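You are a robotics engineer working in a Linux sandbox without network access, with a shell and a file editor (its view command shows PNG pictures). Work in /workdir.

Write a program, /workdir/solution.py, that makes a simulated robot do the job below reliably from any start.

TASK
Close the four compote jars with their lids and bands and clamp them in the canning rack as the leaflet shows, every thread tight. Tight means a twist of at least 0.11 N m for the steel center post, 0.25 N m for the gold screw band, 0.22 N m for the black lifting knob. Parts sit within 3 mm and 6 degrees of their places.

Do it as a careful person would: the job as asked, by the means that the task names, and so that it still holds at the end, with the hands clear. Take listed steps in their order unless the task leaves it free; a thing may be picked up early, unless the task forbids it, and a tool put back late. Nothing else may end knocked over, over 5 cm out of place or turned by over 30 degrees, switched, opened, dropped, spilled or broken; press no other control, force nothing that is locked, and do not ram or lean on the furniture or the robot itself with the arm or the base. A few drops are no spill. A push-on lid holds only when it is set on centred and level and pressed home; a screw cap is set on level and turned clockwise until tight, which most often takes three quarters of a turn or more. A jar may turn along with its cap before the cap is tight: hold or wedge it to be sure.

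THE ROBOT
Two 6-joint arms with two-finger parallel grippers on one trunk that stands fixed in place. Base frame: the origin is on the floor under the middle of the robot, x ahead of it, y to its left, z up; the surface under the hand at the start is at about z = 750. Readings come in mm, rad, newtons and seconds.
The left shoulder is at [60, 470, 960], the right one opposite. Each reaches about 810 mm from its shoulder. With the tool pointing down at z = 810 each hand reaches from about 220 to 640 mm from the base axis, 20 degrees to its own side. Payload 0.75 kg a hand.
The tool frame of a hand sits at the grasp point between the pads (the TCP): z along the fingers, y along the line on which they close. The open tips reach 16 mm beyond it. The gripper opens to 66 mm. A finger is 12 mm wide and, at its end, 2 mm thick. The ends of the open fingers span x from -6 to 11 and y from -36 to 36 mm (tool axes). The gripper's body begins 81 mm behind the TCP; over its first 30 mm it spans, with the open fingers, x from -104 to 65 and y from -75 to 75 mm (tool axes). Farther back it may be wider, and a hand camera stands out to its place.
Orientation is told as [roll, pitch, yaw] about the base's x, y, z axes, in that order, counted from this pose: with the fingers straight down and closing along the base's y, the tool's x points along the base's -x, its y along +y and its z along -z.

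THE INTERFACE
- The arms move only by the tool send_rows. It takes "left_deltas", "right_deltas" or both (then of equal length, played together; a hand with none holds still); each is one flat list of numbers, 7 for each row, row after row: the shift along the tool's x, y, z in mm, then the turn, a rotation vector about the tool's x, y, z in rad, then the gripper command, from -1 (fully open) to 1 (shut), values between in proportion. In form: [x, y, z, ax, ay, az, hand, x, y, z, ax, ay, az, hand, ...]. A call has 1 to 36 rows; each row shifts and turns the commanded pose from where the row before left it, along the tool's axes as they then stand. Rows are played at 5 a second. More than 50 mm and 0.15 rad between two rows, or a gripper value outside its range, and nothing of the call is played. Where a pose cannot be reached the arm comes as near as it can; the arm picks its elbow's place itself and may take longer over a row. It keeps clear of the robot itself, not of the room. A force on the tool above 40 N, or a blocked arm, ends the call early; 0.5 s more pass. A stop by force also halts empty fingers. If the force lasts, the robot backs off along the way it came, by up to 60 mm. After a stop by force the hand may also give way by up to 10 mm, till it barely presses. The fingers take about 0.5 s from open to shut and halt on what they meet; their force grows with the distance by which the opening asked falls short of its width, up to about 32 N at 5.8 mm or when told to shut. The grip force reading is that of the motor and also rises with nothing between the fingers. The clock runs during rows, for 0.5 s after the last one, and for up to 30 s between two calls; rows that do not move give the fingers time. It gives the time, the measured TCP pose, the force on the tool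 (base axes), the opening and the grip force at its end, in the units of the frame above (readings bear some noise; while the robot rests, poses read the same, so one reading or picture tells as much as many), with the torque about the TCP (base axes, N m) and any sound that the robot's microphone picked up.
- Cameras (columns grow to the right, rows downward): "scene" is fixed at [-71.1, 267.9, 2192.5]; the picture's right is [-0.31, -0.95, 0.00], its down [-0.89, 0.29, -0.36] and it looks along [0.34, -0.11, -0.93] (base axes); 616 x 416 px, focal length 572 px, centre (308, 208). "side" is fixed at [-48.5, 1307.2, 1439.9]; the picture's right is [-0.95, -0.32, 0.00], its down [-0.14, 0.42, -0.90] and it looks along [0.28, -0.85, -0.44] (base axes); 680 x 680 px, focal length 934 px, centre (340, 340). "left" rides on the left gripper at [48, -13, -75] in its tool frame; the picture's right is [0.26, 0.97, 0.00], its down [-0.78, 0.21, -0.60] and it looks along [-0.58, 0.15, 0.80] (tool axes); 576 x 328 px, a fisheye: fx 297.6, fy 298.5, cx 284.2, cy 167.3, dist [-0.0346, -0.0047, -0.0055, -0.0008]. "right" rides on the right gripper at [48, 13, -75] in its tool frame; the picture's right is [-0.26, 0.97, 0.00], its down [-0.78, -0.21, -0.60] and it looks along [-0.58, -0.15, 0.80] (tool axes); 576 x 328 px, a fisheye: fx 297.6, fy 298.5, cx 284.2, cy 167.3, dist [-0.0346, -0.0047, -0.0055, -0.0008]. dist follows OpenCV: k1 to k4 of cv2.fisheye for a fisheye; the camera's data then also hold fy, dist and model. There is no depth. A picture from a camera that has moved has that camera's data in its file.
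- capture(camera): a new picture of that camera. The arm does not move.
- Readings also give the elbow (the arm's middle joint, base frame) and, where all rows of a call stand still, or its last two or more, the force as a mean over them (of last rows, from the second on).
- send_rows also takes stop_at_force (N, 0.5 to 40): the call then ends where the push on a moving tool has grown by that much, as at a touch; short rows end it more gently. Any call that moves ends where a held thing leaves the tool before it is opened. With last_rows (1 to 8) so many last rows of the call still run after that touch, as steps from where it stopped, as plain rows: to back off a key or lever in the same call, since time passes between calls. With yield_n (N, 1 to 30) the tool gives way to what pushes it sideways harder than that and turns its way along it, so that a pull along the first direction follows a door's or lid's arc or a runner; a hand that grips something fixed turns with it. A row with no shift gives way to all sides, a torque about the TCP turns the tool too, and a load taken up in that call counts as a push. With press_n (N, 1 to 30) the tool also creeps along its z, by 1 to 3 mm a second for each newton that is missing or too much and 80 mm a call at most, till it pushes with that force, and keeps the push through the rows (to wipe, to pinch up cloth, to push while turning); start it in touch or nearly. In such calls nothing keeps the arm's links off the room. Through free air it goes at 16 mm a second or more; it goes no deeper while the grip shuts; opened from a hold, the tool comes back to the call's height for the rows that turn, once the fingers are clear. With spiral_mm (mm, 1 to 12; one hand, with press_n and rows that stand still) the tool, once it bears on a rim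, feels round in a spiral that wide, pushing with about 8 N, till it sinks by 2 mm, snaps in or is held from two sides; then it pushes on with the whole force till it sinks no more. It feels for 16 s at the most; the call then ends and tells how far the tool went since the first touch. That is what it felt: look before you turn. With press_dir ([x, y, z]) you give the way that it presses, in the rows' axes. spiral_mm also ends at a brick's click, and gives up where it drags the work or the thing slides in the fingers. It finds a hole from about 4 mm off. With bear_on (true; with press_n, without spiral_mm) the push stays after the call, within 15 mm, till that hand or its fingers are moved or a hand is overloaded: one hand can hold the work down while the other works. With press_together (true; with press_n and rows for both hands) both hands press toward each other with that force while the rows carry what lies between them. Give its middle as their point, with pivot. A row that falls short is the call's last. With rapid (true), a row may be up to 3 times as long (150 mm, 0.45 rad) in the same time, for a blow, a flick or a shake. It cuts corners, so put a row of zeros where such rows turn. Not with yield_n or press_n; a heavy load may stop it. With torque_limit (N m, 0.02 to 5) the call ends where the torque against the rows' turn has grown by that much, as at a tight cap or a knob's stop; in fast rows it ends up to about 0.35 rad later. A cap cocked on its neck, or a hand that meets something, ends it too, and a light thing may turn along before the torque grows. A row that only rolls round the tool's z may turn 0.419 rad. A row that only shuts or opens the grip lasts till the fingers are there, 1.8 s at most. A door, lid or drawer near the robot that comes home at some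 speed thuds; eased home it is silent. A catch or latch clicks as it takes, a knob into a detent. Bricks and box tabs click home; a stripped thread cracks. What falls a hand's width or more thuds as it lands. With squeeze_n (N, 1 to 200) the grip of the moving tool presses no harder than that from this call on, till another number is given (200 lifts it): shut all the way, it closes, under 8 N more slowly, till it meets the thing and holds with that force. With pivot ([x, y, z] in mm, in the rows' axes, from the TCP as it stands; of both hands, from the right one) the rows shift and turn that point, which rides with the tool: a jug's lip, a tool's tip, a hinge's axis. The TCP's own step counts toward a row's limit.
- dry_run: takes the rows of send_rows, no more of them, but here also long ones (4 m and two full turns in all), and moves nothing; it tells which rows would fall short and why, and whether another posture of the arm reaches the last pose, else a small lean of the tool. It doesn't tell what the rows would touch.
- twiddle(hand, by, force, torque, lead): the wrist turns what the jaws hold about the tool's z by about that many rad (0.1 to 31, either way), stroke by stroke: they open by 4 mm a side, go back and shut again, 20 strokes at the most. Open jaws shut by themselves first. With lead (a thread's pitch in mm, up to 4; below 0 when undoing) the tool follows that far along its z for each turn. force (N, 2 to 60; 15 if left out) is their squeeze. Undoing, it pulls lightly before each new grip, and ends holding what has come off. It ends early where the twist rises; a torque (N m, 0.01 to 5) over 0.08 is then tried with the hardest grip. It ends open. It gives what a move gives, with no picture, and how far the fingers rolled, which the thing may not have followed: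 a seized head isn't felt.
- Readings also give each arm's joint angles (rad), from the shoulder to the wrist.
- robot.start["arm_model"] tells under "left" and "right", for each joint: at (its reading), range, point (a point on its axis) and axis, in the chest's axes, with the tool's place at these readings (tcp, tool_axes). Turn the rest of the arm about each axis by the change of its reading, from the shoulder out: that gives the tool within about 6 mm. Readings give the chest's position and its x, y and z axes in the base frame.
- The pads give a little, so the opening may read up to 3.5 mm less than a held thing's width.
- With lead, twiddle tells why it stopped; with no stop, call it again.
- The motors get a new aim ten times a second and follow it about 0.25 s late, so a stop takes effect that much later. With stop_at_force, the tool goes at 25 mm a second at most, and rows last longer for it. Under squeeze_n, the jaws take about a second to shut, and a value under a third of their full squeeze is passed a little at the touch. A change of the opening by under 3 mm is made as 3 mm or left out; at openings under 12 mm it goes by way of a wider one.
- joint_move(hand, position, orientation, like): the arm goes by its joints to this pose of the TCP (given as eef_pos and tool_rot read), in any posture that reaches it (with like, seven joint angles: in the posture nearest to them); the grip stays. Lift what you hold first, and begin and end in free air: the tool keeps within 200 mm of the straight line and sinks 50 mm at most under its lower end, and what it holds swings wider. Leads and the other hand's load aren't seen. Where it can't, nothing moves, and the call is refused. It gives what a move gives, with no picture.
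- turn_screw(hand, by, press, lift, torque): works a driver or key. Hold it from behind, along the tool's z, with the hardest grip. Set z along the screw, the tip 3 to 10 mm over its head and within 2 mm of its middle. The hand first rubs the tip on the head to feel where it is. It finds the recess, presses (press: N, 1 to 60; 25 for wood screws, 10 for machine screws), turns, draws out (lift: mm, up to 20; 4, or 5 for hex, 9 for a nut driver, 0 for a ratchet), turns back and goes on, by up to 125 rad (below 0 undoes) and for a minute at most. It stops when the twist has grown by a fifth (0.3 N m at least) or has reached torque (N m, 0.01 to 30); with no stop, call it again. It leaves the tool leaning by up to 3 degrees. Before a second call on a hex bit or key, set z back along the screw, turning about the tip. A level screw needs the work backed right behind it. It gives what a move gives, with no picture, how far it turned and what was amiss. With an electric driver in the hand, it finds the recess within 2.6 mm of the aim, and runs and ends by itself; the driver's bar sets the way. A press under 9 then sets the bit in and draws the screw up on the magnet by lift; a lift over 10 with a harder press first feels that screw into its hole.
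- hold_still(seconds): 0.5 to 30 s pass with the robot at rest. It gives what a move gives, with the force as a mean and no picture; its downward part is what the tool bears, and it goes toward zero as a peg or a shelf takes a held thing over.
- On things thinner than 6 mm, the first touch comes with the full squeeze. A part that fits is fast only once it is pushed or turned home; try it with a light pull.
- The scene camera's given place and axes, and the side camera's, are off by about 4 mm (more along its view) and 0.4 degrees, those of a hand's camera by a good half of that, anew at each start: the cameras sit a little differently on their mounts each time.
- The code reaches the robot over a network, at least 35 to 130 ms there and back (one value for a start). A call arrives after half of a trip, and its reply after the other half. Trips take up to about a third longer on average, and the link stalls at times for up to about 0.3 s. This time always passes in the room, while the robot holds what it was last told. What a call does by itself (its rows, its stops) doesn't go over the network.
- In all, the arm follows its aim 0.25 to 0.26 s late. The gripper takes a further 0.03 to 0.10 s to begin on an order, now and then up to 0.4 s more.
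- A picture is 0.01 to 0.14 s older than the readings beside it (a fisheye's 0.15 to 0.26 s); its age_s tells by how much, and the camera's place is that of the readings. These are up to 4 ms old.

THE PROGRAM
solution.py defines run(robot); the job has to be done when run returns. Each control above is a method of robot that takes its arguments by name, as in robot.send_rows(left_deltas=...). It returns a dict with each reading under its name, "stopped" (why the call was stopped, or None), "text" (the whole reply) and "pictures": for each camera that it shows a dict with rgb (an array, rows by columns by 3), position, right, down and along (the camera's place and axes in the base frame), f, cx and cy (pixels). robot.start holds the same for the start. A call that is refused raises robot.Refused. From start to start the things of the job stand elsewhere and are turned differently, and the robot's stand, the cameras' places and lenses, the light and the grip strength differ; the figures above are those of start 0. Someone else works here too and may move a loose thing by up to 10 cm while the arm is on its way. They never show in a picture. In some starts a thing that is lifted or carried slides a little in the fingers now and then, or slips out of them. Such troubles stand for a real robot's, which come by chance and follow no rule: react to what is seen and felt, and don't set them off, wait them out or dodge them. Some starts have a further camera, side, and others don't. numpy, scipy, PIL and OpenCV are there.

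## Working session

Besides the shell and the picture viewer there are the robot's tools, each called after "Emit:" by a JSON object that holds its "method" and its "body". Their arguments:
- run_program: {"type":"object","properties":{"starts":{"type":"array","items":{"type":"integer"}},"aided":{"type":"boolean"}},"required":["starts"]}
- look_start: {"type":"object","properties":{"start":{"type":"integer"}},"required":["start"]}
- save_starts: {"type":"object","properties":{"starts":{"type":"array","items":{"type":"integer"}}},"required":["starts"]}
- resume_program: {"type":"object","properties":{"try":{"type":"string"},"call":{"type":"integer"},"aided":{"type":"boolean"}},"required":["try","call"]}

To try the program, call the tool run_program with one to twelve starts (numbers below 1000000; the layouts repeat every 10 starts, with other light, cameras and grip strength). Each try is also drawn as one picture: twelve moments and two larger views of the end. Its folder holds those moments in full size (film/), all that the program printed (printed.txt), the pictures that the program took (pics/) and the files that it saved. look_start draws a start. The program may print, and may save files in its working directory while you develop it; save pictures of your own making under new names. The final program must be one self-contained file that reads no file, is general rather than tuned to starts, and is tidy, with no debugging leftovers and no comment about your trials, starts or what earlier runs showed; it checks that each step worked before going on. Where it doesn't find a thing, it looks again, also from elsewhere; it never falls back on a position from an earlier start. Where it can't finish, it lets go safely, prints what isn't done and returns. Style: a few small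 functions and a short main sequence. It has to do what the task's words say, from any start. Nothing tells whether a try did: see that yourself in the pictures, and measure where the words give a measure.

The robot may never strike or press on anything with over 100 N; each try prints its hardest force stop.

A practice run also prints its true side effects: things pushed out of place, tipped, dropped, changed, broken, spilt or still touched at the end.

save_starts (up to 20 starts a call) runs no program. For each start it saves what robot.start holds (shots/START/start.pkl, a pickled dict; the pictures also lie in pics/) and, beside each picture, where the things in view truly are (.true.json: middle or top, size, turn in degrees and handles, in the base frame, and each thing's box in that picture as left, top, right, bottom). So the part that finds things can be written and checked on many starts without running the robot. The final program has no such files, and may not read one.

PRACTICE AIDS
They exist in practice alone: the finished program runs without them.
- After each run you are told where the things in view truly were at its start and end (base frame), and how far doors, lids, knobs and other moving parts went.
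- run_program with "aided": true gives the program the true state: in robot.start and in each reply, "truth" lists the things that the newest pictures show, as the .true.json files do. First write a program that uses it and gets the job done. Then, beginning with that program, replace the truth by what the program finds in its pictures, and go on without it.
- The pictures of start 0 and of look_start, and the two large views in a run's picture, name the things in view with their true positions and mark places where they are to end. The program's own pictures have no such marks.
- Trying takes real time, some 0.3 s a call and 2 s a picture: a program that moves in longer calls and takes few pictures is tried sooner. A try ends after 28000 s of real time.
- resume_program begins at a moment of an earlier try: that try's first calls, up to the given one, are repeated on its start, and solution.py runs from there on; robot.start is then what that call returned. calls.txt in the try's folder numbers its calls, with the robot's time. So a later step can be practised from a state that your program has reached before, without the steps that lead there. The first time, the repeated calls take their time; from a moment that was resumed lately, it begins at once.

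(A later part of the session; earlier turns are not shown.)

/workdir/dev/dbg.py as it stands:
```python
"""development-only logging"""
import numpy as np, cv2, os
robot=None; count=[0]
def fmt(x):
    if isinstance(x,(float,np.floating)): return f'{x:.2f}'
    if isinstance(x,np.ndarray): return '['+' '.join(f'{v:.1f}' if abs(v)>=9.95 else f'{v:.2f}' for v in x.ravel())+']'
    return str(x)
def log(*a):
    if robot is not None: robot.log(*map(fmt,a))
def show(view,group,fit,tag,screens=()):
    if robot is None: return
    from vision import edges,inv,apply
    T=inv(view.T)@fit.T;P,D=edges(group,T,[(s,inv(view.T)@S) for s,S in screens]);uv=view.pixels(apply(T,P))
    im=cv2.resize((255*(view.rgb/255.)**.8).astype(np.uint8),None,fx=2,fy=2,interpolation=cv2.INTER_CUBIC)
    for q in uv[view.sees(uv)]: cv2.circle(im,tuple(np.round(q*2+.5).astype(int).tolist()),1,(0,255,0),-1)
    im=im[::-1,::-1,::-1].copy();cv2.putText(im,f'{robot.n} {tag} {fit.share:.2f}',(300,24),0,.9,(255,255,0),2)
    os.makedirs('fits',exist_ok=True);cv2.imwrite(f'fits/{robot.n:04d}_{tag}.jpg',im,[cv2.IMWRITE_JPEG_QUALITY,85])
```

```bash
cd /workdir; cat solution.py; cat runs/009_start1/log.txt | cut -c1-220 | tail -120
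```

```text
import sys; sys.path.insert(0,'/workdir/dev')
from job import *; from rec import *; import dbg, traceback
def run(robot):
    robot=dbg.robot=Rec(robot)
    try: main(robot)
    except Exception: log(traceback.format_exc()); print(traceback.format_exc()[-400:])
def main(robot):
    job=Job(robot);job.prepare();h=job.builder
    job.fetch('post')
    seat=job.seat_pose(pose([0,0,DECK]))
    goal=job.line_up(seat,13)
    d=h.held.T[2,3]
    for z in (9,6,3):
        h.step(goal(z),d,free=False);log('down',z,job.standing(seat),h.force,notes(h.reply))
    base=h.aim.copy()
    h.play([h.aim+h.press(3)]);log('press',job.standing(seat),h.force,np.degrees(h.aim-h.read))
    h.look()
    total=0
    for stroke in range(4):
        while h.aim[5]<2.6:
            h.play([h.aim+[0,0,0,0,0,.25]],rest=0);total+=.25
            log('roll',total,job.standing(seat),'lag',np.degrees(h.aim-h.read),'M',h.moment,'F',h.force,notes(h.reply))
            if h.aim[5]-h.read[5]>.05 and abs(h.moment[2])>.25: break
        else:
            h.look()
            h.play([h.aim-h.press(3)]);h.open(32);n=int((h.aim[5]+2.8)/(np.pi/3))
            h.follow([h.read+h.error-[0,0,0,0,0,n*np.pi/3]]);view=h.look();h.shut();h.play([h.aim+h.press(3)]);log('regrip',h.gap,job.standing(seat))
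            continue
        break
    h.play([h.aim-h.press(3)]);h.release(80);job.track(h.look());h.park([])
[2] travel left [300.0 620.0 1020.0] safe 809.00 err [-3.30 -2.44 -2.85] None
[4] travel right [300.0 -620.0 1020.0] safe 809.00 err [-4.94 1.16 -3.65] None
[5] survey plate(525,452)0.64 band(428,-100)0.68 band(426,-184)0.66 band(370,-278)0.56 band(288,-318)0.38 lid(300,-165)0.57 lid(509,-279)0.55 lid(549,-197)0.51 lid(262,112)0.40 collar(529,7)0.60 knob(433,-11)0.40 jar(298
[6] travel right [427.4 54.1 900.0] safe 819.00 err [-5.04 -1.40 -11.8] None
[8] travel right [398.7 13.1 900.0] safe 819.00 err [-2.09 2.59 -3.08] None
[10] travel right [427.4 54.1 930.0] safe 819.00 err [-0.47 -2.67 -1.80] None
[12] travel right [444.6 78.6 900.0] safe 819.00 err [0.63 -2.57 -9.42] None
[13] calibrated right [-1.16 -0.21 0.39 2.92 -1.36 -0.48] [474.1 130.8 -0.01] rms 1.29 mount [43.2 12.5 -73.9]
[14] travel right [300.0 -620.0 1020.0] safe 819.00 err [4.65 -5.64 11.0] None
[15] travel left [460.9 136.7 900.0] safe 856.00 err [-4.38 -0.61 -8.52] None
[17] travel left [422.5 168.6 900.0] safe 811.00 err [1.49 1.45 -8.33] None
[19] travel left [460.9 136.7 930.0] safe 811.00 err [1.83 1.78 0.73] None
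[21] travel left [484.0 117.5 900.0] safe 811.00 err [-1.09 0.22 -0.42] None
[22] calibrated left [0.40 0.06 0.03 -2.98 -1.17 -3.10] [468.8 124.1 -0.00] rms 0.64 mount [48.4 -11.2 -75.3]
[24] travel left [300.0 620.0 1020.0] safe 856.00 err [1.19 -0.20 5.59] None
[25] survey plate(517,453)0.64 band(420,-99)0.68 band(418,-183)0.65 band(362,-277)0.57 band(280,-317)0.38 lid(293,-165)0.57 lid(501,-279)0.54 lid(542,-197)0.51 lid(255,112)0.40 collar(522,8)0.60 knob(425,-11)0.40 jar(290
[26] survey plate(517,453)0.64 band(420,-99)0.68 band(418,-183)0.65 band(362,-277)0.57 band(280,-317)0.38 lid(293,-165)0.57 lid(501,-279)0.55 lid(542,-197)0.52 lid(255,112)0.39 collar(522,8)0.60 knob(425,-11)0.40 jar(290
[27] travel left [323.3 66.1 918.0] safe 890.00 err [-0.26 1.16 3.89] None
[28]   upright post [327.3 66.0 762.9] 0.61 92
[29] travel left [328.5 65.3 889.0] safe 891.03 err [0.16 3.41 -1.37] None
[30]   again [-0.33 0.26 0.69] 0.71 89
[42]   gripped True 17.50 [1.06 0.06 50.0] [0.70 -2.20 -0.40]
[42]   seat room 86.13
[43] travel left [468.9 124.2 877.0] safe 843.19 err [-1.11 -1.16 -3.88] None
[44]   held [-0.26 -0.90 -0.94 0.65 0.47 -0.76] 0.58 62 at [0.17 -0.50 50.9] gap 17.50
[44]   rack [-0.04 -0.28 0.32 0.06 0.03 0.13] 0.96 189 z 762.32 spread [0.06 0.09 0.14]
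[52]   lined up False [-0.06 0.23 14.3 0.26 -0.15 -0.21]
[53]   held [-0.04 0.21 -0.33 0.38 0.06 0.80] 0.54 57 at [0.39 -0.54 51.3] gap 17.50
[53]   rack [-0.22 0.43 0.18 0.00 0.03 0.01] 0.99 177 z 762.50 spread [0.06 0.07 0.11]
[57]   lined up True [-0.01 0.08 12.6 0.24 0.05 0.22]
[58] down 9 [0.13 0.04 8.71 0.39 0.02 -0.23] [-1.40 0.90 -0.30] 
[59] down 6 [-0.86 0.83 6.88 0.62 0.32 -0.26] [-4.50 3.40 -1.40] 
[60] down 3 [-0.48 0.55 5.69 0.57 0.18 -0.21] [-2.80 2.30 -0.10] 
[61] press [-0.41 0.48 5.43 0.56 0.14 -0.17] [-2.30 1.90 9.90] [0.14 0.41 -0.56 0.14 0.19 -0.20]
[63] roll 0.25 [-0.04 0.48 5.46 0.67 -0.39 -13.9] lag [0.16 0.35 -0.45 0.11 0.02 0.44] M [-0.13 -0.28 0.03] F [-5.10 2.50 9.80] 
[64] roll 0.50 [0.13 0.62 5.24 0.73 -0.88 -28.2] lag [0.23 0.26 -0.32 -0.02 -0.10 0.53] M [-0.10 -0.30 0.03] F [-6.80 4.50 10.1] 
[65] roll 0.75 [0.62 0.53 5.20 0.98 -1.50 -42.7] lag [0.20 0.25 -0.31 0.05 -0.18 0.28] M [-0.17 -0.33 0.02] F [-6.80 5.20 9.50] 
[66] roll 1.00 [1.18 0.45 5.09 1.19 -2.11 -56.9] lag [0.22 0.21 -0.26 0.08 -0.30 0.46] M [-0.30 -0.36 0.00] F [-5.50 4.80 8.80] 
[67] roll 1.25 [1.40 0.13 5.06 1.42 -2.67 -71.0] lag [0.19 0.20 -0.24 0.08 -0.37 0.63] M [-0.31 -0.19 0.05] F [-8.20 6.00 9.40] 
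[68] roll 1.50 [1.66 -0.30 4.91 1.66 -3.32 -85.1] lag [0.17 0.11 -0.12 0.08 -0.55 0.75] M [-0.39 -0.18 0.01] F [-7.70 5.80 8.40] 
[69] roll 1.75 [1.67 -0.72 4.57 1.93 -3.87 -99.8] lag [0.14 0.08 -0.12 0.08 -0.55 0.36] M [-0.06 0.07 0.05] F [-4.40 3.60 10.0] 
[70] roll 2.00 [1.64 -1.11 4.54 2.19 -4.45 -114.0] lag [0.11 0.02 -0.03 0.07 -0.65 0.49] M [-0.10 -0.04 0.01] F [-7.70 5.10 10.0] 
[71] roll 2.25 [1.48 -1.49 4.48 2.51 -5.02 -128.5] lag [0.07 -0.06 0.11 0.08 -0.78 0.22] M [-0.06 -0.03 0.00] F [-7.00 5.00 10.8] 
[72] roll 2.50 [1.10 -1.80 4.58 2.66 -5.52 -142.5] lag [0.07 -0.07 0.14 -0.01 -0.77 0.54] M [0.11 0.08 0.02] F [-4.40 3.50 10.6] 
[73] roll 2.75 [0.78 -2.09 4.39 2.82 -6.08 -156.8] lag [0.09 -0.10 0.17 -0.11 -0.75 0.64] M [0.15 0.05 0.02] F [-4.50 3.20 10.1] 
[74] roll 3.00 [0.40 -2.23 4.20 3.00 -6.52 -171.2] lag [0.07 -0.10 0.13 -0.12 -0.63 0.48] M [0.15 0.07 0.06] F [-2.00 1.00 12.3] 
[75] roll 3.25 [0.01 -2.45 4.22 -2.91 6.67 174.3] lag [0.09 -0.08 0.10 -0.22 -0.57 0.70] M [0.20 0.00 0.05] F [-2.80 2.30 10.4] 
[76] roll 3.50 [-0.34 -2.41 4.14 -2.58 6.05 160.0] lag [0.09 -0.06 0.05 -0.22 -0.45 0.63] M [0.12 0.05 0.02] F [-1.20 1.10 12.4] 
[77] roll 3.75 [-0.59 -2.39 4.14 -2.29 5.45 145.7] lag [0.08 -0.03 -0.02 -0.20 -0.36 0.65] M [-0.01 -0.26 0.00] F [-1.70 0.80 7.60] 
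[78] roll 4.00 [-0.93 -2.29 4.00 -1.98 4.92 131.3] lag [0.09 -0.03 -0.04 -0.22 -0.27 0.58] M [0.07 -0.10 0.02] F [-1.70 0.70 7.50] 
[79] roll 4.25 [-1.17 -1.93 3.97 -1.69 4.28 117.1] lag [0.07 -0.02 -0.05 -0.13 -0.19 0.68] M [0.00 -0.08 0.04] F [-0.40 1.00 6.90] 
[80] roll 4.50 [-1.09 -1.78 3.63 -1.49 3.75 102.9] lag [0.08 -0.05 -0.07 -0.10 -0.17 0.76] M [-0.11 -0.09 -0.02] F [-3.90 2.60 7.00] 
[81] roll 4.75 [-1.39 -1.25 3.62 -1.16 3.13 88.4] lag [0.06 -0.07 -0.03 -0.00 -0.12 0.54] M [-0.16 -0.09 0.03] F [-3.40 2.40 6.70] 
[82] roll 5.00 [-1.43 -1.03 3.41 -0.89 2.66 74.4] lag [0.08 -0.05 -0.10 -0.02 -0.03 0.87] M [-0.08 0.07 0.00] F [0.90 -0.70 10.6] 
[89] regrip 17.50 [-1.49 1.11 3.81 0.10 0.42 13.5]
[90] roll 5.25 [-1.16 1.24 3.68 0.28 -0.07 -0.25] lag [0.18 -0.31 0.46 0.07 -0.44 0.45] M [0.01 -0.17 0.07] F [-1.10 -0.80 9.10] 
[91] roll 5.50 [-0.75 1.35 3.61 0.50 -0.56 -14.4] lag [0.21 -0.27 0.35 0.05 -0.39 0.65] M [-0.13 -0.18 0.09] F [-3.00 0.90 12.2] 
[92] roll 5.75 [-0.50 1.26 3.49 0.67 -1.07 -28.6] lag [0.23 -0.27 0.33 0.00 -0.41 0.81] M [-0.10 -0.29 0.05] F [-3.10 2.90 10.6] 
[93] roll 6.00 [0.11 1.24 3.27 0.93 -1.71 -43.1] lag [0.22 -0.30 0.34 0.06 -0.49 0.54] M [-0.29 -0.36 0.01] F [-6.90 4.50 7.60] 
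[94] roll 6.25 [0.50 0.96 3.22 1.17 -2.32 -57.7] lag [0.21 -0.32 0.36 0.08 -0.58 0.27] M [-0.08 -0.10 0.03] F [-3.00 1.00 10.5] 
[95] roll 6.50 [0.78 0.71 3.18 1.42 -2.87 -71.6] lag [0.19 -0.31 0.34 0.09 -0.61 0.69] M [-0.30 -0.20 0.03] F [-4.20 3.40 7.70] 
[96] roll 6.75 [0.71 0.30 3.26 1.69 -3.39 -86.2] lag [0.15 -0.30 0.33 0.09 -0.62 0.31] M [-0.12 -0.13 0.03] F [-3.70 1.90 8.90] 
[97] roll 7.00 [1.02 -0.16 3.21 1.95 -3.96 -100.2] lag [0.13 -0.29 0.30 0.09 -0.66 0.61] M [-0.06 0.01 0.06] F [-3.00 1.00 8.80] 
[98] roll 7.25 [0.87 -0.50 3.11 2.19 -4.41 -114.7] lag [0.11 -0.26 0.23 0.08 -0.57 0.43] M [-0.01 0.11 0.06] F [0.30 -0.20 11.3] 
[99] roll 7.50 [0.97 -0.80 3.02 2.43 -4.94 -129.0] lag [0.11 -0.26 0.21 0.05 -0.57 0.47] M [0.00 0.01 0.04] F [-0.30 -0.20 9.90] 
[100] roll 7.75 [0.66 -1.18 2.79 2.55 -5.43 -143.3] lag [0.11 -0.24 0.12 -0.05 -0.45 0.48] M [0.02 -0.01 0.05] F [-0.70 0.90 9.40] 
[101] roll 8.00 [0.41 -1.49 2.68 2.69 -5.98 -157.6] lag [0.12 -0.24 0.11 -0.13 -0.41 0.51] M [0.12 0.08 0.03] F [-0.40 0.10 9.40] 
[102] roll 8.25 [-0.25 -1.65 2.60 2.81 -6.37 -171.8] lag [0.08 -0.23 0.07 -0.13 -0.27 0.66] M [0.17 -0.10 0.04] F [-0.70 1.00 12.3] 
[103] roll 8.50 [-0.37 -1.84 2.58 -2.75 6.55 173.8] lag [0.11 -0.24 0.08 -0.23 -0.27 0.85] M [0.10 -0.22 0.06] F [-0.90 0.80 6.00] 
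[104] roll 8.75 [-1.07 -1.77 2.35 -2.36 5.91 159.4] lag [0.09 -0.24 0.04 -0.22 -0.09 0.78] M [0.09 0.02 0.04] F [-1.10 -0.70 12.2] 
[105] roll 9.00 [-1.26 -1.79 2.35 -2.12 5.38 144.9] lag [0.09 -0.25 0.05 -0.22 -0.09 0.60] M [0.01 -0.25 0.06] F [-0.20 0.20 5.90] 
[106] roll 9.25 [-1.61 -1.48 2.30 -1.84 4.73 130.6] lag [0.06 -0.25 0.06 -0.13 -0.01 0.54] M [-0.02 -0.19 0.01] F [1.20 -0.80 6.80] 
[107] roll 9.50 [-1.86 -1.40 2.23 -1.58 4.24 116.3] lag [0.07 -0.26 0.07 -0.14 0.01 0.54] M [-0.10 -0.09 0.02] F [1.70 -1.50 5.70] 
[108] roll 9.75 [-2.15 -0.96 2.21 -1.25 3.74 102.2] lag [0.08 -0.26 0.05 -0.13 0.11 0.76] M [-0.16 -0.15 0.02] F [1.30 -0.90 5.30] 
[109] roll 10.00 [-2.11 -0.63 2.15 -1.01 3.04 88.0] lag [0.02 -0.27 0.06 0.08 0.12 0.72] M [-0.14 -0.09 0.04] F [0.90 -2.10 4.20] 
[110] roll 10.25 [-2.24 -0.27 2.00 -0.71 2.58 73.5] lag [0.05 -0.26 0.03 0.07 0.19 0.60] M [-0.10 -0.12 -0.04] F [-0.30 -0.50 5.10] 
[117] regrip 17.50 [-1.18 -0.58 1.26 0.06 0.38 13.1]
[118] roll 10.50 [-1.48 -0.46 1.21 0.25 0.04 -0.26] lag [0.07 -0.23 -0.19 -0.04 0.19 0.83] M [0.11 -0.12 0.05] F [1.10 -1.20 6.90] 
[119] roll 10.75 [-1.37 -0.26 1.13 0.49 -0.48 -14.8] lag [0.07 -0.24 -0.19 -0.03 0.20 0.57] M [0.08 -0.24 0.07] F [-0.30 -0.80 4.90] 
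[120] roll 11.00 [-1.38 -0.17 1.15 0.71 -0.95 -28.8] lag [0.06 -0.25 -0.17 -0.03 0.21 0.95] M [-0.07 -0.24 0.03] F [-2.10 1.20 2.80] 
[121] roll 11.25 [-1.39 0.01 0.98 0.93 -1.45 -43.4] lag [0.06 -0.29 -0.13 -0.03 0.23 0.62] M [-0.13 -0.30 0.04] F [-2.60 2.60 4.00] 
[122] roll 11.50 [-1.27 0.29 0.94 1.27 -1.97 -57.9] lag [0.02 -0.33 -0.06 0.10 0.21 0.38] M [-0.11 -0.30 -0.01] F [-2.10 2.60 2.70] 
[123] roll 11.75 [-0.99 0.25 1.01 1.47 -2.57 -71.7] lag [0.02 -0.42 0.12 0.10 0.01 0.86] M [-0.14 -0.15 0.02] F [-0.50 0.50 2.70] 
[124] roll 12.00 [-0.85 0.28 0.84 1.68 -3.11 -86.1] lag [0.04 -0.50 0.23 0.09 -0.07 0.78] M [-0.10 0.01 0.02] F [2.10 -3.10 4.20] 
[125] roll 12.25 [-0.68 0.19 0.51 1.91 -3.63 -100.6] lag [0.04 -0.53 0.24 0.09 -0.05 0.58] M [-0.19 -0.14 0.06] F [-2.20 1.40 3.60] 
[126] roll 12.50 [-0.67 0.28 0.54 2.13 -4.11 -114.9] lag [0.05 -0.57 0.30 0.10 -0.07 0.60] M [-0.13 -0.18 0.02] F [-2.80 1.10 4.00] 
[127] roll 12.75 [-0.35 0.07 0.45 2.42 -4.75 -129.2] lag [0.06 -0.66 0.46 0.10 -0.27 0.62] M [-0.16 -0.21 0.00] F [-2.80 1.50 3.40] 
[128] roll 13.00 [-0.24 -0.06 0.35 2.52 -5.33 -143.5] lag [0.13 -0.67 0.45 -0.03 -0.27 0.74] M [0.06 -0.07 0.07] F [1.90 -2.90 5.50] 
[129] roll 13.25 [-0.25 -0.21 0.26 2.67 -5.91 -158.0] lag [0.17 -0.68 0.45 -0.11 -0.26 0.68] M [-0.04 -0.11 0.05] F [2.10 -3.60 4.10] 
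[130] roll 13.50 [-0.22 -0.37 0.01 2.86 -6.42 -172.4] lag [0.18 -0.65 0.35 -0.12 -0.16 0.61] M [0.13 -0.23 0.06] F [-0.40 -0.80 6.60] 
[131] roll 13.75 [-0.24 -0.49 0.10 -2.83 6.38 173.2] lag [0.18 -0.59 0.25 -0.11 -0.08 0.74] M [0.21 -0.02 0.03] F [2.80 -4.80 8.80] 
[132] roll 14.00 [-0.26 -0.61 0.11 -2.53 5.82 158.9] lag [0.19 -0.53 0.13 -0.11 0.01 0.74] M [0.16 -0.02 0.05] F [2.40 -3.10 10.5] 
[133] roll 14.25 [-0.16 -0.55 0.18 -2.36 5.18 144.6] lag [0.17 -0.51 0.12 -0.01 -0.01 0.77] M [-0.14 -0.42 0.00] F [-2.10 0.80 4.80] 
[134] roll 14.50 [-0.17 -0.74 0.07 -2.13 4.67 130.1] lag [0.17 -0.50 0.08 -0.02 -0.00 0.60] M [-0.13 -0.29 0.03] F [0.20 -0.60 7.20] 
[135] roll 14.75 [-0.36 -0.83 -0.02 -1.89 4.15 116.1] lag [0.16 -0.51 0.07 -0.02 0.00 0.85] M [-0.32 -0.30 0.01] F [-2.00 1.70 6.20] 
[136] roll 15.00 [-0.44 -0.92 -0.04 -1.66 3.60 101.7] lag [0.15 -0.50 0.06 -0.00 -0.01 0.74] M [-0.11 -0.04 0.02] F [1.30 -1.10 8.30] 
[137] roll 15.25 [-0.61 -0.82 -0.14 -1.27 3.06 87.2] lag [0.14 -0.40 -0.16 0.01 0.21 0.58] M [-0.04 0.06 0.01] F [2.10 -2.00 10.3] 
[138] roll 15.50 [-0.72 -0.80 -0.16 -1.05 2.58 73.2] lag [0.15 -0.39 -0.17 -0.01 0.21 0.90] M [-0.17 -0.08 0.02] F [0.50 -0.20 6.90] 
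[145] regrip 17.50 [-1.25 -0.67 0.38 -0.07 0.40 13.3]
[146] roll 15.75 [-1.33 -0.59 0.32 0.17 -0.08 -0.46] lag [0.06 -0.39 -0.07 -0.03 0.09 0.63] M [0.19 -0.20 0.01] F [0.80 0.20 3.80] 
[147] roll 16.00 [-1.21 -0.37 0.31 0.37 -0.56 -14.6] lag [0.09 -0.40 -0.06 -0.08 0.09 0.86] M [-0.12 -0.33 0.04] F [-0.60 1.00 2.10] 
[148] roll 16.25 [-1.32 -0.37 0.24 0.54 -1.03 -28.9] lag [0.10 -0.41 -0.05 -0.15 0.12 0.88] M [-0.12 -0.33 0.00] F [-2.10 0.40 2.50] 
[149] roll 16.50 [-1.28 -0.17 0.19 0.87 -1.59 -43.4] lag [0.06 -0.46 0.03 -0.04 0.09 0.63] M [-0.08 -0.34 -0.01] F [-2.10 1.00 2.00] 
[150] roll 16.75 [-1.06 -0.05 0.21 1.19 -2.11 -57.5] lag [0.03 -0.45 0.03 0.06 0.09 0.75] M [-0.15 -0.31 0.00] F [-0.40 0.40 1.40] 
[151] roll 17.00 [-0.90 0.05 0.02 1.44 -2.62 -72.0] lag [0.03 -0.49 0.06 0.07 0.10 0.63] M [-0.19 -0.23 0.02] F [-0.30 0.40 0.00] 
[152] roll 17.25 [-0.80 0.10 0.05 1.65 -3.09 -86.1] lag [0.04 -0.49 0.07 0.06 0.11 0.79] M [-0.13 -0.05 0.08] F [3.50 -2.40 2.30] 
[153] roll 17.50 [-0.51 0.03 -0.05 1.90 -3.61 -100.7] lag [0.05 -0.50 0.07 0.08 0.10 0.58] M [-0.12 -0.07 0.03] F [1.70 -2.20 3.10] 
[154] roll 17.75 [-0.41 0.01 -0.03 2.10 -4.09 -114.8] lag [0.06 -0.50 0.07 0.08 0.11 0.73] M [-0.04 -0.10 0.02] F [1.80 -2.40 1.80] 
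[155] roll 18.00 [-0.46 0.02 -0.11 2.19 -4.61 -129.3] lag [0.11 -0.53 0.10 -0.03 0.13 0.65] M [-0.05 -0.16 0.01] F [1.40 -1.80 1.90] 
[156] roll 18.25 [-0.36 -0.14 -0.11 2.39 -5.14 -143.6] lag [0.12 -0.53 0.09 -0.04 0.13 0.69] M [-0.09 -0.26 0.01] F [0.60 -1.10 0.20] 
[157] roll 18.50 [-0.36 -0.39 -0.21 2.48 -5.74 -157.5] lag [0.16 -0.53 0.08 -0.15 0.13 1.19] M [0.06 -0.17 0.10] F [2.80 -2.20 2.40] 
[158] roll 18.75 [-0.32 -0.44 -0.20 2.70 -6.23 -171.3] lag [0.17 -0.53 0.08 -0.12 0.13 1.72] M [0.15 -0.18 0.17] F [2.20 -2.90 3.90] 
[159] roll 19.00 [-0.21 -0.68 -0.31 -2.90 6.34 176.1] lag [0.12 -0.54 0.07 -0.02 0.10 3.58] M [-0.02 -0.25 0.47] F [0.10 -0.50 5.00] 
[163]   rack [2.25 1.81 -0.48 -0.06 -0.11 -2.20] 0.82 232 z 762.02 spread [0.07 0.09 0.21]
[164] travel left [300.0 620.0 1020.0] safe 809.00 err [-6.22 0.46 6.86] None
```

```bash
cd /workdir; cat dev/motion.py dev/hand.py
```

```text
import numpy as np, cv2
from scipy.spatial.transform import Rotation

UPPER_ARM = np.array([59.5, 0.0, 300.0])
FOREARM, HAND, REACH = 300.0, 199.8, 597.0
JOINT_LOW = np.array([-2.9, -1.7, 0.42, -2.2, 0.25, -2.85])
JOINT_HIGH = np.array([2.9, 1.15, 2.95, 2.2, 2.12, 2.85])
STIFFNESS = 120e3  # of a joint, N mm/rad
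DOWN = np.diag([-1.0, 1.0, -1.0])

def rot(v):
    return cv2.Rodrigues(np.asarray(v, float))[0]
def rotvec(R):
    return Rotation.from_matrix(R).as_rotvec()
def rot_y(a):
    return rot([0, a, 0])
def rot_z(a):
    return rot([0, 0, a])
def pose(p=(0, 0, 0), R=np.eye(3)):
    T = np.eye(4)
    T[:3, :3], T[:3, 3] = R, p
    return T
inv, norm = np.linalg.inv, np.linalg.norm
def wrap(a, period=2*np.pi):
    return (a + period/2) % period - period/2

def unit(v):
    return v/(norm(v, axis=-1, keepdims=True) + 1e-12)
def apply(T, P):
    return np.asarray(P) @ T[:3, :3].T + T[:3, 3]
def nudge(d):
    return pose(d[:3], rot(d[3:]))
def offset(T):
    return np.r_[T[:3, 3], rotvec(T[:3, :3])]
def lift(T, height):
    return pose([0, 0, height]) @ T
def swing(a, b):
    """Rotation vector that takes direction a to direction b."""
    axis = np.cross(a, b)
    return unit(axis)*np.arctan2(norm(axis), np.dot(a, b))

class Arm:
    """One arm, steered joint by joint so that sag and friction can be made up for."""

    def __init__(self, robot, side):
        self.robot, self.side = robot, side
        chest = np.round(robot.start['chest position'])
        self.shoulder = chest + robot.start['arm_model'][side]['point'][1]
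        self.error = np.zeros(6)
        self.lead = np.radians([[-0.2, -1.5, -0.4, -0.2, -0.5, -0.2], [0.2, 0.3, 0.9, 0.2, 0.2, 0.2]])
        self.grip, self.aim = -1.0, None
        self.note(robot.start)

    def forearm(self, q):
        upper = rot_z(q[0]) @ rot_y(q[1])
        R = upper @ rot_y(q[2])
        return R, self.shoulder + upper @ UPPER_ARM + R[:, 2]*FOREARM

    def forward(self, q):
        R, wrist = self.forearm(q)
        R = R @ rot_z(q[3]) @ rot_y(q[4]) @ rot_z(q[5])
        return pose(wrist + R[:, 2]*HAND, R)

    def jacobian(self, q):
        back = inv(self.forward(q))
        return np.array([offset(back @ self.forward(q + d)) for d in np.eye(6)*1e-4]).T*1e4

    def with_wrist(self, q, R):
        M = self.forearm(q)[0].T @ R
        return np.r_[q[:3], np.arctan2(M[1, 2], M[0, 2]), np.arccos(M[2, 2]), np.arctan2(M[2, 1], -M[2, 0])]

    def inverse(self, T):
        w = T[:3, 3] - T[:3, 2]*HAND - self.shoulder
        a, crook = norm(UPPER_ARM), np.arctan2(UPPER_ARM[0], UPPER_ARM[2])
        bend = np.arccos(np.clip((w @ w - a*a - FOREARM**2)/(2*a*FOREARM), -1, 1))
        tip = np.arctan2(norm(w[:2]), w[2]) - np.arctan2(FOREARM*np.sin(bend), a + FOREARM*np.cos(bend))
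        return self.with_wrist([np.arctan2(w[1], w[0]), tip - crook, bend + crook], T[:3, :3])

    def allows(self, T):
        q = self.inverse(T)
        return bool(np.all(q > JOINT_LOW) and np.all(q < JOINT_HIGH))

    def within_reach(self, T):
        """The pose, leant outward as far as it takes to reach it."""
        d = T[:3, 3] - self.shoulder
        turn = swing(T[:3, 2], d)
        most = np.arccos(np.clip((d @ d + HAND**2 - REACH**2)/(2*HAND*norm(d)), -1, 1))
        return pose(T[:3, 3], rot(unit(turn)*max(norm(turn) - most, 0)) @ T[:3, :3])

    def upright(self, p, spin=0.0):
        """Fingers down at p; with no spin the camera is on the side of the shoulder."""
        d = np.asarray(p) - self.shoulder
        return pose(p, rot_z(np.arctan2(d[1], d[0]) + spin) @ DOWN)

    def note(self, reply):
        get = lambda name: reply[f'{self.side}_{name}']
        self.reply = reply
        q = np.delete(get('joint angles'), 2)*([-1, 1, 1, -1, 1, -1] if self.side == 'left' else 1)
        told = pose(get('eef_pos'), Rotation.from_euler('xyz', get('tool_rot')).as_matrix() @ DOWN)
        weight = np.array([0.005]*3 + [0.6]*3)
        J = self.jacobian(q)*weight[:, None]
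        self.read = q + np.linalg.solve(J.T @ J + np.eye(6), J.T @ (offset(inv(self.forward(q)) @ told)*weight))
        self.gap, self.force, self.moment = get('finger_gap'), np.array(get('force')), np.array(get('moment'))

    @property
    def tool(self):
        return self.forward(self.read + self.error)

    def play(self, aims, rest=1, **options):
        """Send joint aims as rows; False if the robot stopped on the way."""
        if self.aim is None:
            self.aim, T = self.read, self.forward(self.read)
            self.note(self.robot.joint_move(hand=self.side, position=T[:3, 3].tolist(), like=self.reply[self.side + '_joint angles'],
                                            orientation=Rotation.from_matrix(T[:3, :3] @ DOWN).as_euler('xyz').tolist()))
        rows = []
        for aim in aims:
            D = offset(inv(self.forward(self.aim)) @ self.forward(aim))
            rolls_only = np.array_equal(aim[:5], self.aim[:5])
            n = int(1 + max(norm(D[:3])/42, 0 if rolls_only else norm(D[3:])/0.13, np.abs(aim - self.aim).max()/0.3))
            poses = [self.forward(q) for q in np.linspace(self.aim, aim, n + 1)]
            rows += [[*offset(inv(A) @ B), self.grip] for A, B in zip(poses, poses[1:])]
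            self.aim = aim
        rows += [[0.0]*6 + [self.grip]]*rest
        for i in range(0, len(rows), 36):
            self.note(self.robot.send_rows(**{self.side + '_deltas': np.ravel(rows[i:i + 36]).tolist()}, **options))
            if self.reply['stopped']:
                self.aim = None
                return False
        return True

    def follow(self, path, free=True, **options):
        """Go through joint targets, each joint led by its friction; in free air that lead is learnt."""
        aim = self.read if self.aim is None else self.aim
        aims, last, way, joints = [], self.read + self.error, np.full(6, -1), np.arange(6)
        for q in path:
            moves = np.abs(q - last) > 6e-4
            way, last = np.where(moves, q > last, way), np.where(moves, q, last)
            aim = np.where(moves, q - self.error + self.lead[way, joints], aim)
            aims.append(aim)
        if not self.play(aims, **options):
            return False
        if free:
            moved = joints[way >= 0]
            self.lead[way[moved], moved] = (self.aim - self.read)[moved].clip(-0.06, 0.06)
        return True

    def line(self, A, B, step=30):
        """Poses from A to B, straight but for the swing about the shoulder."""
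        def split(T):
            d = T[:3, 3] - self.shoulder
            azimuth = np.arctan2(d[1], d[0])
            R = rot_z(-azimuth) @ T[:3, :3] @ DOWN
            lean = swing([0, 0, 1], R[:, 2])
            return np.array([azimuth, norm(d[:2]), d[2], lean[0], lean[1], rotvec(rot(-lean) @ R)[2]])
        a, b = split(A), split(B)
        n = int(1 + max(norm(B[:3, 3] - A[:3, 3])/step, norm(b[3:] - a[3:])/0.11))
        return [self.within_reach(pose(self.shoulder + rot_z(c[0]) @ [c[1], 0, c[2]],
                                       rot_z(c[0]) @ rot([c[3], c[4], 0]) @ rot_z(c[5]) @ DOWN))
                for c in np.linspace(a, b, n + 1)[1:]]

    def go(self, *stops, step=30):
        poses = [T for A, B in zip((self.tool, *stops), stops) for T in self.line(A, B, step)]
        return self.follow([self.inverse(T).clip(JOINT_LOW, JOINT_HIGH) for T in poses])

    def step(self, T, depth, **options):
        """A short move for the point at depth along the tool; the wrist makes up for the stiffer joints."""
        now, T = self.read + self.error, self.within_reach(T)
        q = self.inverse(T)
        if abs(q[2] - now[2])*FOREARM*np.sin(now[2]/2 - 0.1) < 1.8:
            q[1:3] += np.array([0.495, -1])*(q[2] - now[2])
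        q[:2] = np.where(np.abs(q - now)[:2] > [0.003, 0.0015], q[:2], now[:2])
        q = self.with_wrist(q, rot(swing(T[:3, 2], apply(T, [0, 0, depth]) - self.forearm(q)[1])) @ T[:3, :3])
        n = int(1 + norm(T[:3, 3] - self.tool[:3, 3])/6)
        return self.follow(np.linspace(now, q.clip(JOINT_LOW - 0.05, JOINT_HIGH + 0.05), n + 1)[1:], **options)

    def settle(self, T, depth=12.0, within=0.4):
        """Repeat short moves till the point at depth along the tool is where it is at T."""
        T = self.within_reach(T)
        for _ in range(8):
            D = inv(T) @ self.tool
            miss = apply(D, [0, 0, depth]) - [0, 0, depth]
            if norm(miss[:2]) < within and abs(miss[2]) < 1 + within and norm(offset(D)[3:]) < 0.02:
                return True
            if not self.step(T, depth):
                break
        return False

    def press(self, newtons):
        """Joint lead that pushes the tool along its z with about that force."""
        return self.jacobian(self.read)[2]*newtons/STIFFNESS

    def open(self, gap=66.0):
        self.grip = float(np.clip(1 - gap/33, -1, 1))
        self.play([], rest=2)

    def shut(self):
        self.grip = 1.0
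        self.play([], rest=3)
from survey import *
from scipy.optimize import least_squares
from dbg import log, show

class Trouble(Exception):
    """A step did not work out."""

def alone(kind):
    return [(kind.shape, np.eye(4))]

def level(T, z):
    """The pose, set level at height z."""
    return pose([*T[:2, 3], z], rot(swing(T[:3, 2], [0, 0, 1])) @ T[:3, :3])

def hand_points(gap):
    """Points on the fingers and on the underside of the gripper and its camera."""
    up = np.array([0, 6, 12, 20, 30, 45, 60])
    finger = [np.c_[x, side*(gap/2 + y), 16.2 - up] for side in (1, -1) for x, y in (
        (-1.5 - 0.34*up, 0.1*up), (-1.5 - 0.25*up, 2 + 0.3*up), (3.4 + 0*up, 2 + 0.37*up), (8.4 + 0.22*up, 2 + 0.37*up))]
    x, y = np.mgrid[-104:70:14, -75:76:15].reshape(2, -1)
    body = np.c_[x, y, np.where(x > 35, -66, -81)][(np.abs(x) < 40) | (np.abs(y) < 35)]
    return np.concatenate(finger + [body])

def clearance(T, gap, things, floor):
    """How far the hand at T stays from the things and from the floor under it."""
    P = apply(T, hand_points(gap))
    apart = [np.maximum(norm(P[:, :2] - t.centre[:2], axis=1) - t.kind.radius - t.kind.height/3*np.sin(t.tilt), P[:, 2] - t.top).min()
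             for t in things if norm(t.centre[:2] - T[:2, 3]) < 260]
    return min(apart + [3*(P[:, 2].min() - floor)])

class Hand(Arm):
    """An arm with its camera and what it holds."""

    def __init__(self, robot, side):
        super().__init__(robot, side)
        view = View(robot.start['pictures'][side])
        self.mount = inv(calibrate(view, inv(self.tool) @ view.T, self.gap).T)
        self.held, self.parked = None, False

    def look(self):
        view = View(self.robot.capture(camera=self.side)['pictures'][self.side])
        view.T = self.tool @ self.mount
        mask_fingers(view, self.mount, self.gap)
        return view

    def travel(self, T, things):
        """Go to T, passing over the things on the way."""
        self.parked, now, T = False, self.tool, self.within_reach(T)
        wide, hang = 55, 22
        if self.held:
            wide, hang = max(wide, self.held.kind.radius + 25), max(hang, self.held.T[2, 3]) + 0.4*self.held.kind.radius
        way = np.array([S[:2, 3] for S in [now] + self.line(now, T, 15)])
        safe = hang + 10 + max([BOARD + 15] + [t.top for t in things if norm(way - t.centre[:2], axis=1).min() < t.kind.radius + wide])
        stops = [lift(S, safe - S[2, 3]) for S in (now, T) if S[2, 3] < safe - 3 and norm(T[:2, 3] - now[:2, 3]) > 12]
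        moved = self.go(*stops, T)
        log('travel', self.side, T[:3, 3], 'safe', safe, 'err', self.tool[:3, 3] - T[:3, 3], self.reply['stopped'])
        self.check_hold()
        if not moved:
            raise Trouble('the arm was stopped on its way')

    def park(self, things):
        if not self.parked:
            self.travel(self.upright([300, 620*np.sign(self.shoulder[1]), 1020]), things)
            self.parked = True

    def check_hold(self):
        if self.held and not -6 < self.gap - self.held.kind.width < 10:
            name, self.held = self.held.kind.name, None
            raise Trouble(f'the {name} is not in the fingers')

    def find(self, view, thing, reach):
        """Where the thing lies, upright or not, near where it is thought to be; None if it is not there."""
        kind = thing.kind
        turns = np.arange(0, kind.period, 0.26) if kind.period else [0]
        guesses = [pose([*thing.centre[:2], z], rot_z(a)) for z in (BOARD, TABLE) for a in turns]
        best = search(view, alone(kind), guesses, [6, 6, 1.5, 0.012, 0.012, 0.2], reach)
        log('  upright', kind.name, best.T[:3, 3], best.share, best.count)
        if best.share < kind.clear and kind.name not in ('rack', 'plate'):
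            tilts, ways = ([1.57], 24) if kind.period else ([0.3, 0.6, 0.9, 1.3], 8)
            guesses = [pose([*thing.centre[:2], TABLE + (25 if kind.name == 'jar' else 16)],
                            rot_z(a) @ rot_y(tilt)) @ pose([0, 0, -kind.height/2])
                       for tilt in tilts for a in np.arange(ways)*2*np.pi/ways]
            other = search(view, alone(kind), guesses + [thing.T], [5, 5, 5, 0.25, 0.25, 0.1], reach)
            log('  tilted', other.T[:3, 3], other.T[:3, 2], other.share, other.count)
            best = other if other.share > best.share + 0.08 else best
        show(view, alone(kind), best, kind.name)
        return Thing(kind, best.T) if best.share > 0.6*kind.clear and best.count > 20 else None

    def inspect(self, thing, things):
        """Look at a thing from above, and from other sides if it is not found."""
        for spin, height in ((0, 60), (1.0, 90), (-1.0, 90)):
            out = unit((thing.centre - self.shoulder)*[1, 1, 0])
            back = max(norm((thing.centre - self.shoulder)[:2]) - 580, 0)*0.3
            self.travel(self.upright([*(thing.centre - out*back)[:2], thing.top + height], spin), things + [thing])
            found = self.find(self.look(), thing, 60)
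            if found:
                return found
        raise Trouble(f'the {thing.kind.name} is not where it was seen')

    def grasps(self, thing, things, leans):
        """Tool poses that can take the thing, best first."""
        kind, axis, tilted = thing.kind, thing.T[:3, 2], thing.tilt > 0.12
        if tilted:
            yaws = np.arctan2(axis[1], axis[0]) + np.array([0, np.pi])
        else:
            step = np.pi/3 if kind.period == np.pi/3 else np.pi/12
            yaws = np.arctan2(thing.T[1, 0], thing.T[0, 0]) + np.pi/2 + np.arange(0, 2*np.pi - 0.01, step)
        point = apply(thing.T, [0, 0, kind.tips + (6 if tilted else 4)])
        floor = TABLE if tilted else thing.T[2, 3]
        ranked = []
        for yaw in yaws:
            for lean in leans:
                pad = [3, 0, 10 if tilted else 12] if tilted or lean else [0.8, 0, 12]
                T = pose(point, rot_z(yaw) @ rot_y(lean) @ DOWN) @ pose(-np.array(pad))
                q = self.inverse(T)
                if self.allows(T) and q[2] > 0.56:
                    room = min(clearance(T @ pose([0, 0, -back]), kind.opening, things, floor) for back in (0, 25))
                    ranked.append((-min(room, 7) + 8*abs(lean) + 0.7*abs(q[5]) + 20*max(0.75 - q[2], 0) + 6*max(0.6 - q[4], 0), room, T))
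        return [T for _, room, T in sorted(ranked, key=lambda r: r[0]) if room > 0]

    def grasp(self, thing, T, things):
        """Close the fingers on the thing, with the tool at T."""
        kind, grip = thing.kind, inv(thing.T) @ T
        above = pose([0, 0, -max(thing.top - T[2, 3] + 30, 28)])
        self.grip = float(np.clip(1 - kind.opening/33, -1, 1))
        self.travel(T @ above, things + [thing])
        view = self.look()
        slack = 0.15 if thing.tilt > 0.12 else 0.012
        fit = search(view, alone(kind), [thing.T], [4, 4, 1.5, slack, slack, 0.1], 12)
        log('  again', fit.T[:3, 3] - thing.T[:3, 3], fit.share, fit.count)
        show(view, alone(kind), fit, 'pre')
        if fit.share < 0.55*kind.clear:
            raise Trouble(f'the {kind.name} has moved')
        W = fit.T if thing.tilt > 0.12 else level(fit.T, fit.T[2, 3])
        if not kind.period:
            W = pose(W[:3, 3], rot(swing(thing.T[:3, 2], W[:3, 2])) @ thing.T[:3, :3])
        T = W @ grip
        self.settle(T @ pose([0, 0, -max(thing.top - T[2, 3] + 22, 20)]), within=1.5)
        self.go(T @ pose([0, 0, -5]), step=12)
        ok = self.settle(T, within=0.6)
        self.shut()
        self.held = Thing(kind, inv(self.tool) @ W)
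        log('  gripped', ok, self.gap, self.held.T[:3, 3], self.force)
        self.held.T[1, 3] -= apply(self.held.T, [0, 0, kind.tips])[1]
        self.check_hold()

    def weigh_up(self, view):
        """Update where the held thing sits in the fingers."""
        fit = search(view, alone(self.held.kind), [self.tool @ self.held.T], [1.5, 1.5, 1.5, 0.05, 0.05, 0.05])
        log('  held', offset(inv(self.tool @ self.held.T) @ fit.T)*[1, 1, 1, 57, 57, 57], fit.share, fit.count, 'at', (inv(self.tool) @ fit.T)[:3, 3], 'gap', self.gap)
        show(view, alone(self.held.kind), fit, 'held')
        if fit.share > 0.5*self.held.kind.clear:
            self.held.T = inv(self.tool) @ fit.T

    def release(self, back=45):
        """Open the fingers and draw back along them."""
        kind, self.held = self.held.kind, None
        self.open(kind.opening - 4)
        self.go(self.tool @ pose([0, 0, -back]), step=15)

    def set_down(self, W, things):
        """Put the held thing on the board at pose W."""
        self.travel(lift(W @ inv(self.held.T), 22), things)
        self.weigh_up(self.look())
        T = W @ inv(self.held.T)
        self.settle(lift(T, 6), within=1.5)
        self.step(lift(T, -2.5), 12, free=False)
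        log('  set down', self.tool[:3, 3] - T[:3, 3], self.force)
        self.check_hold()
        self.release(max(self.held.kind.height - self.held.kind.tips + 12, 30))
```

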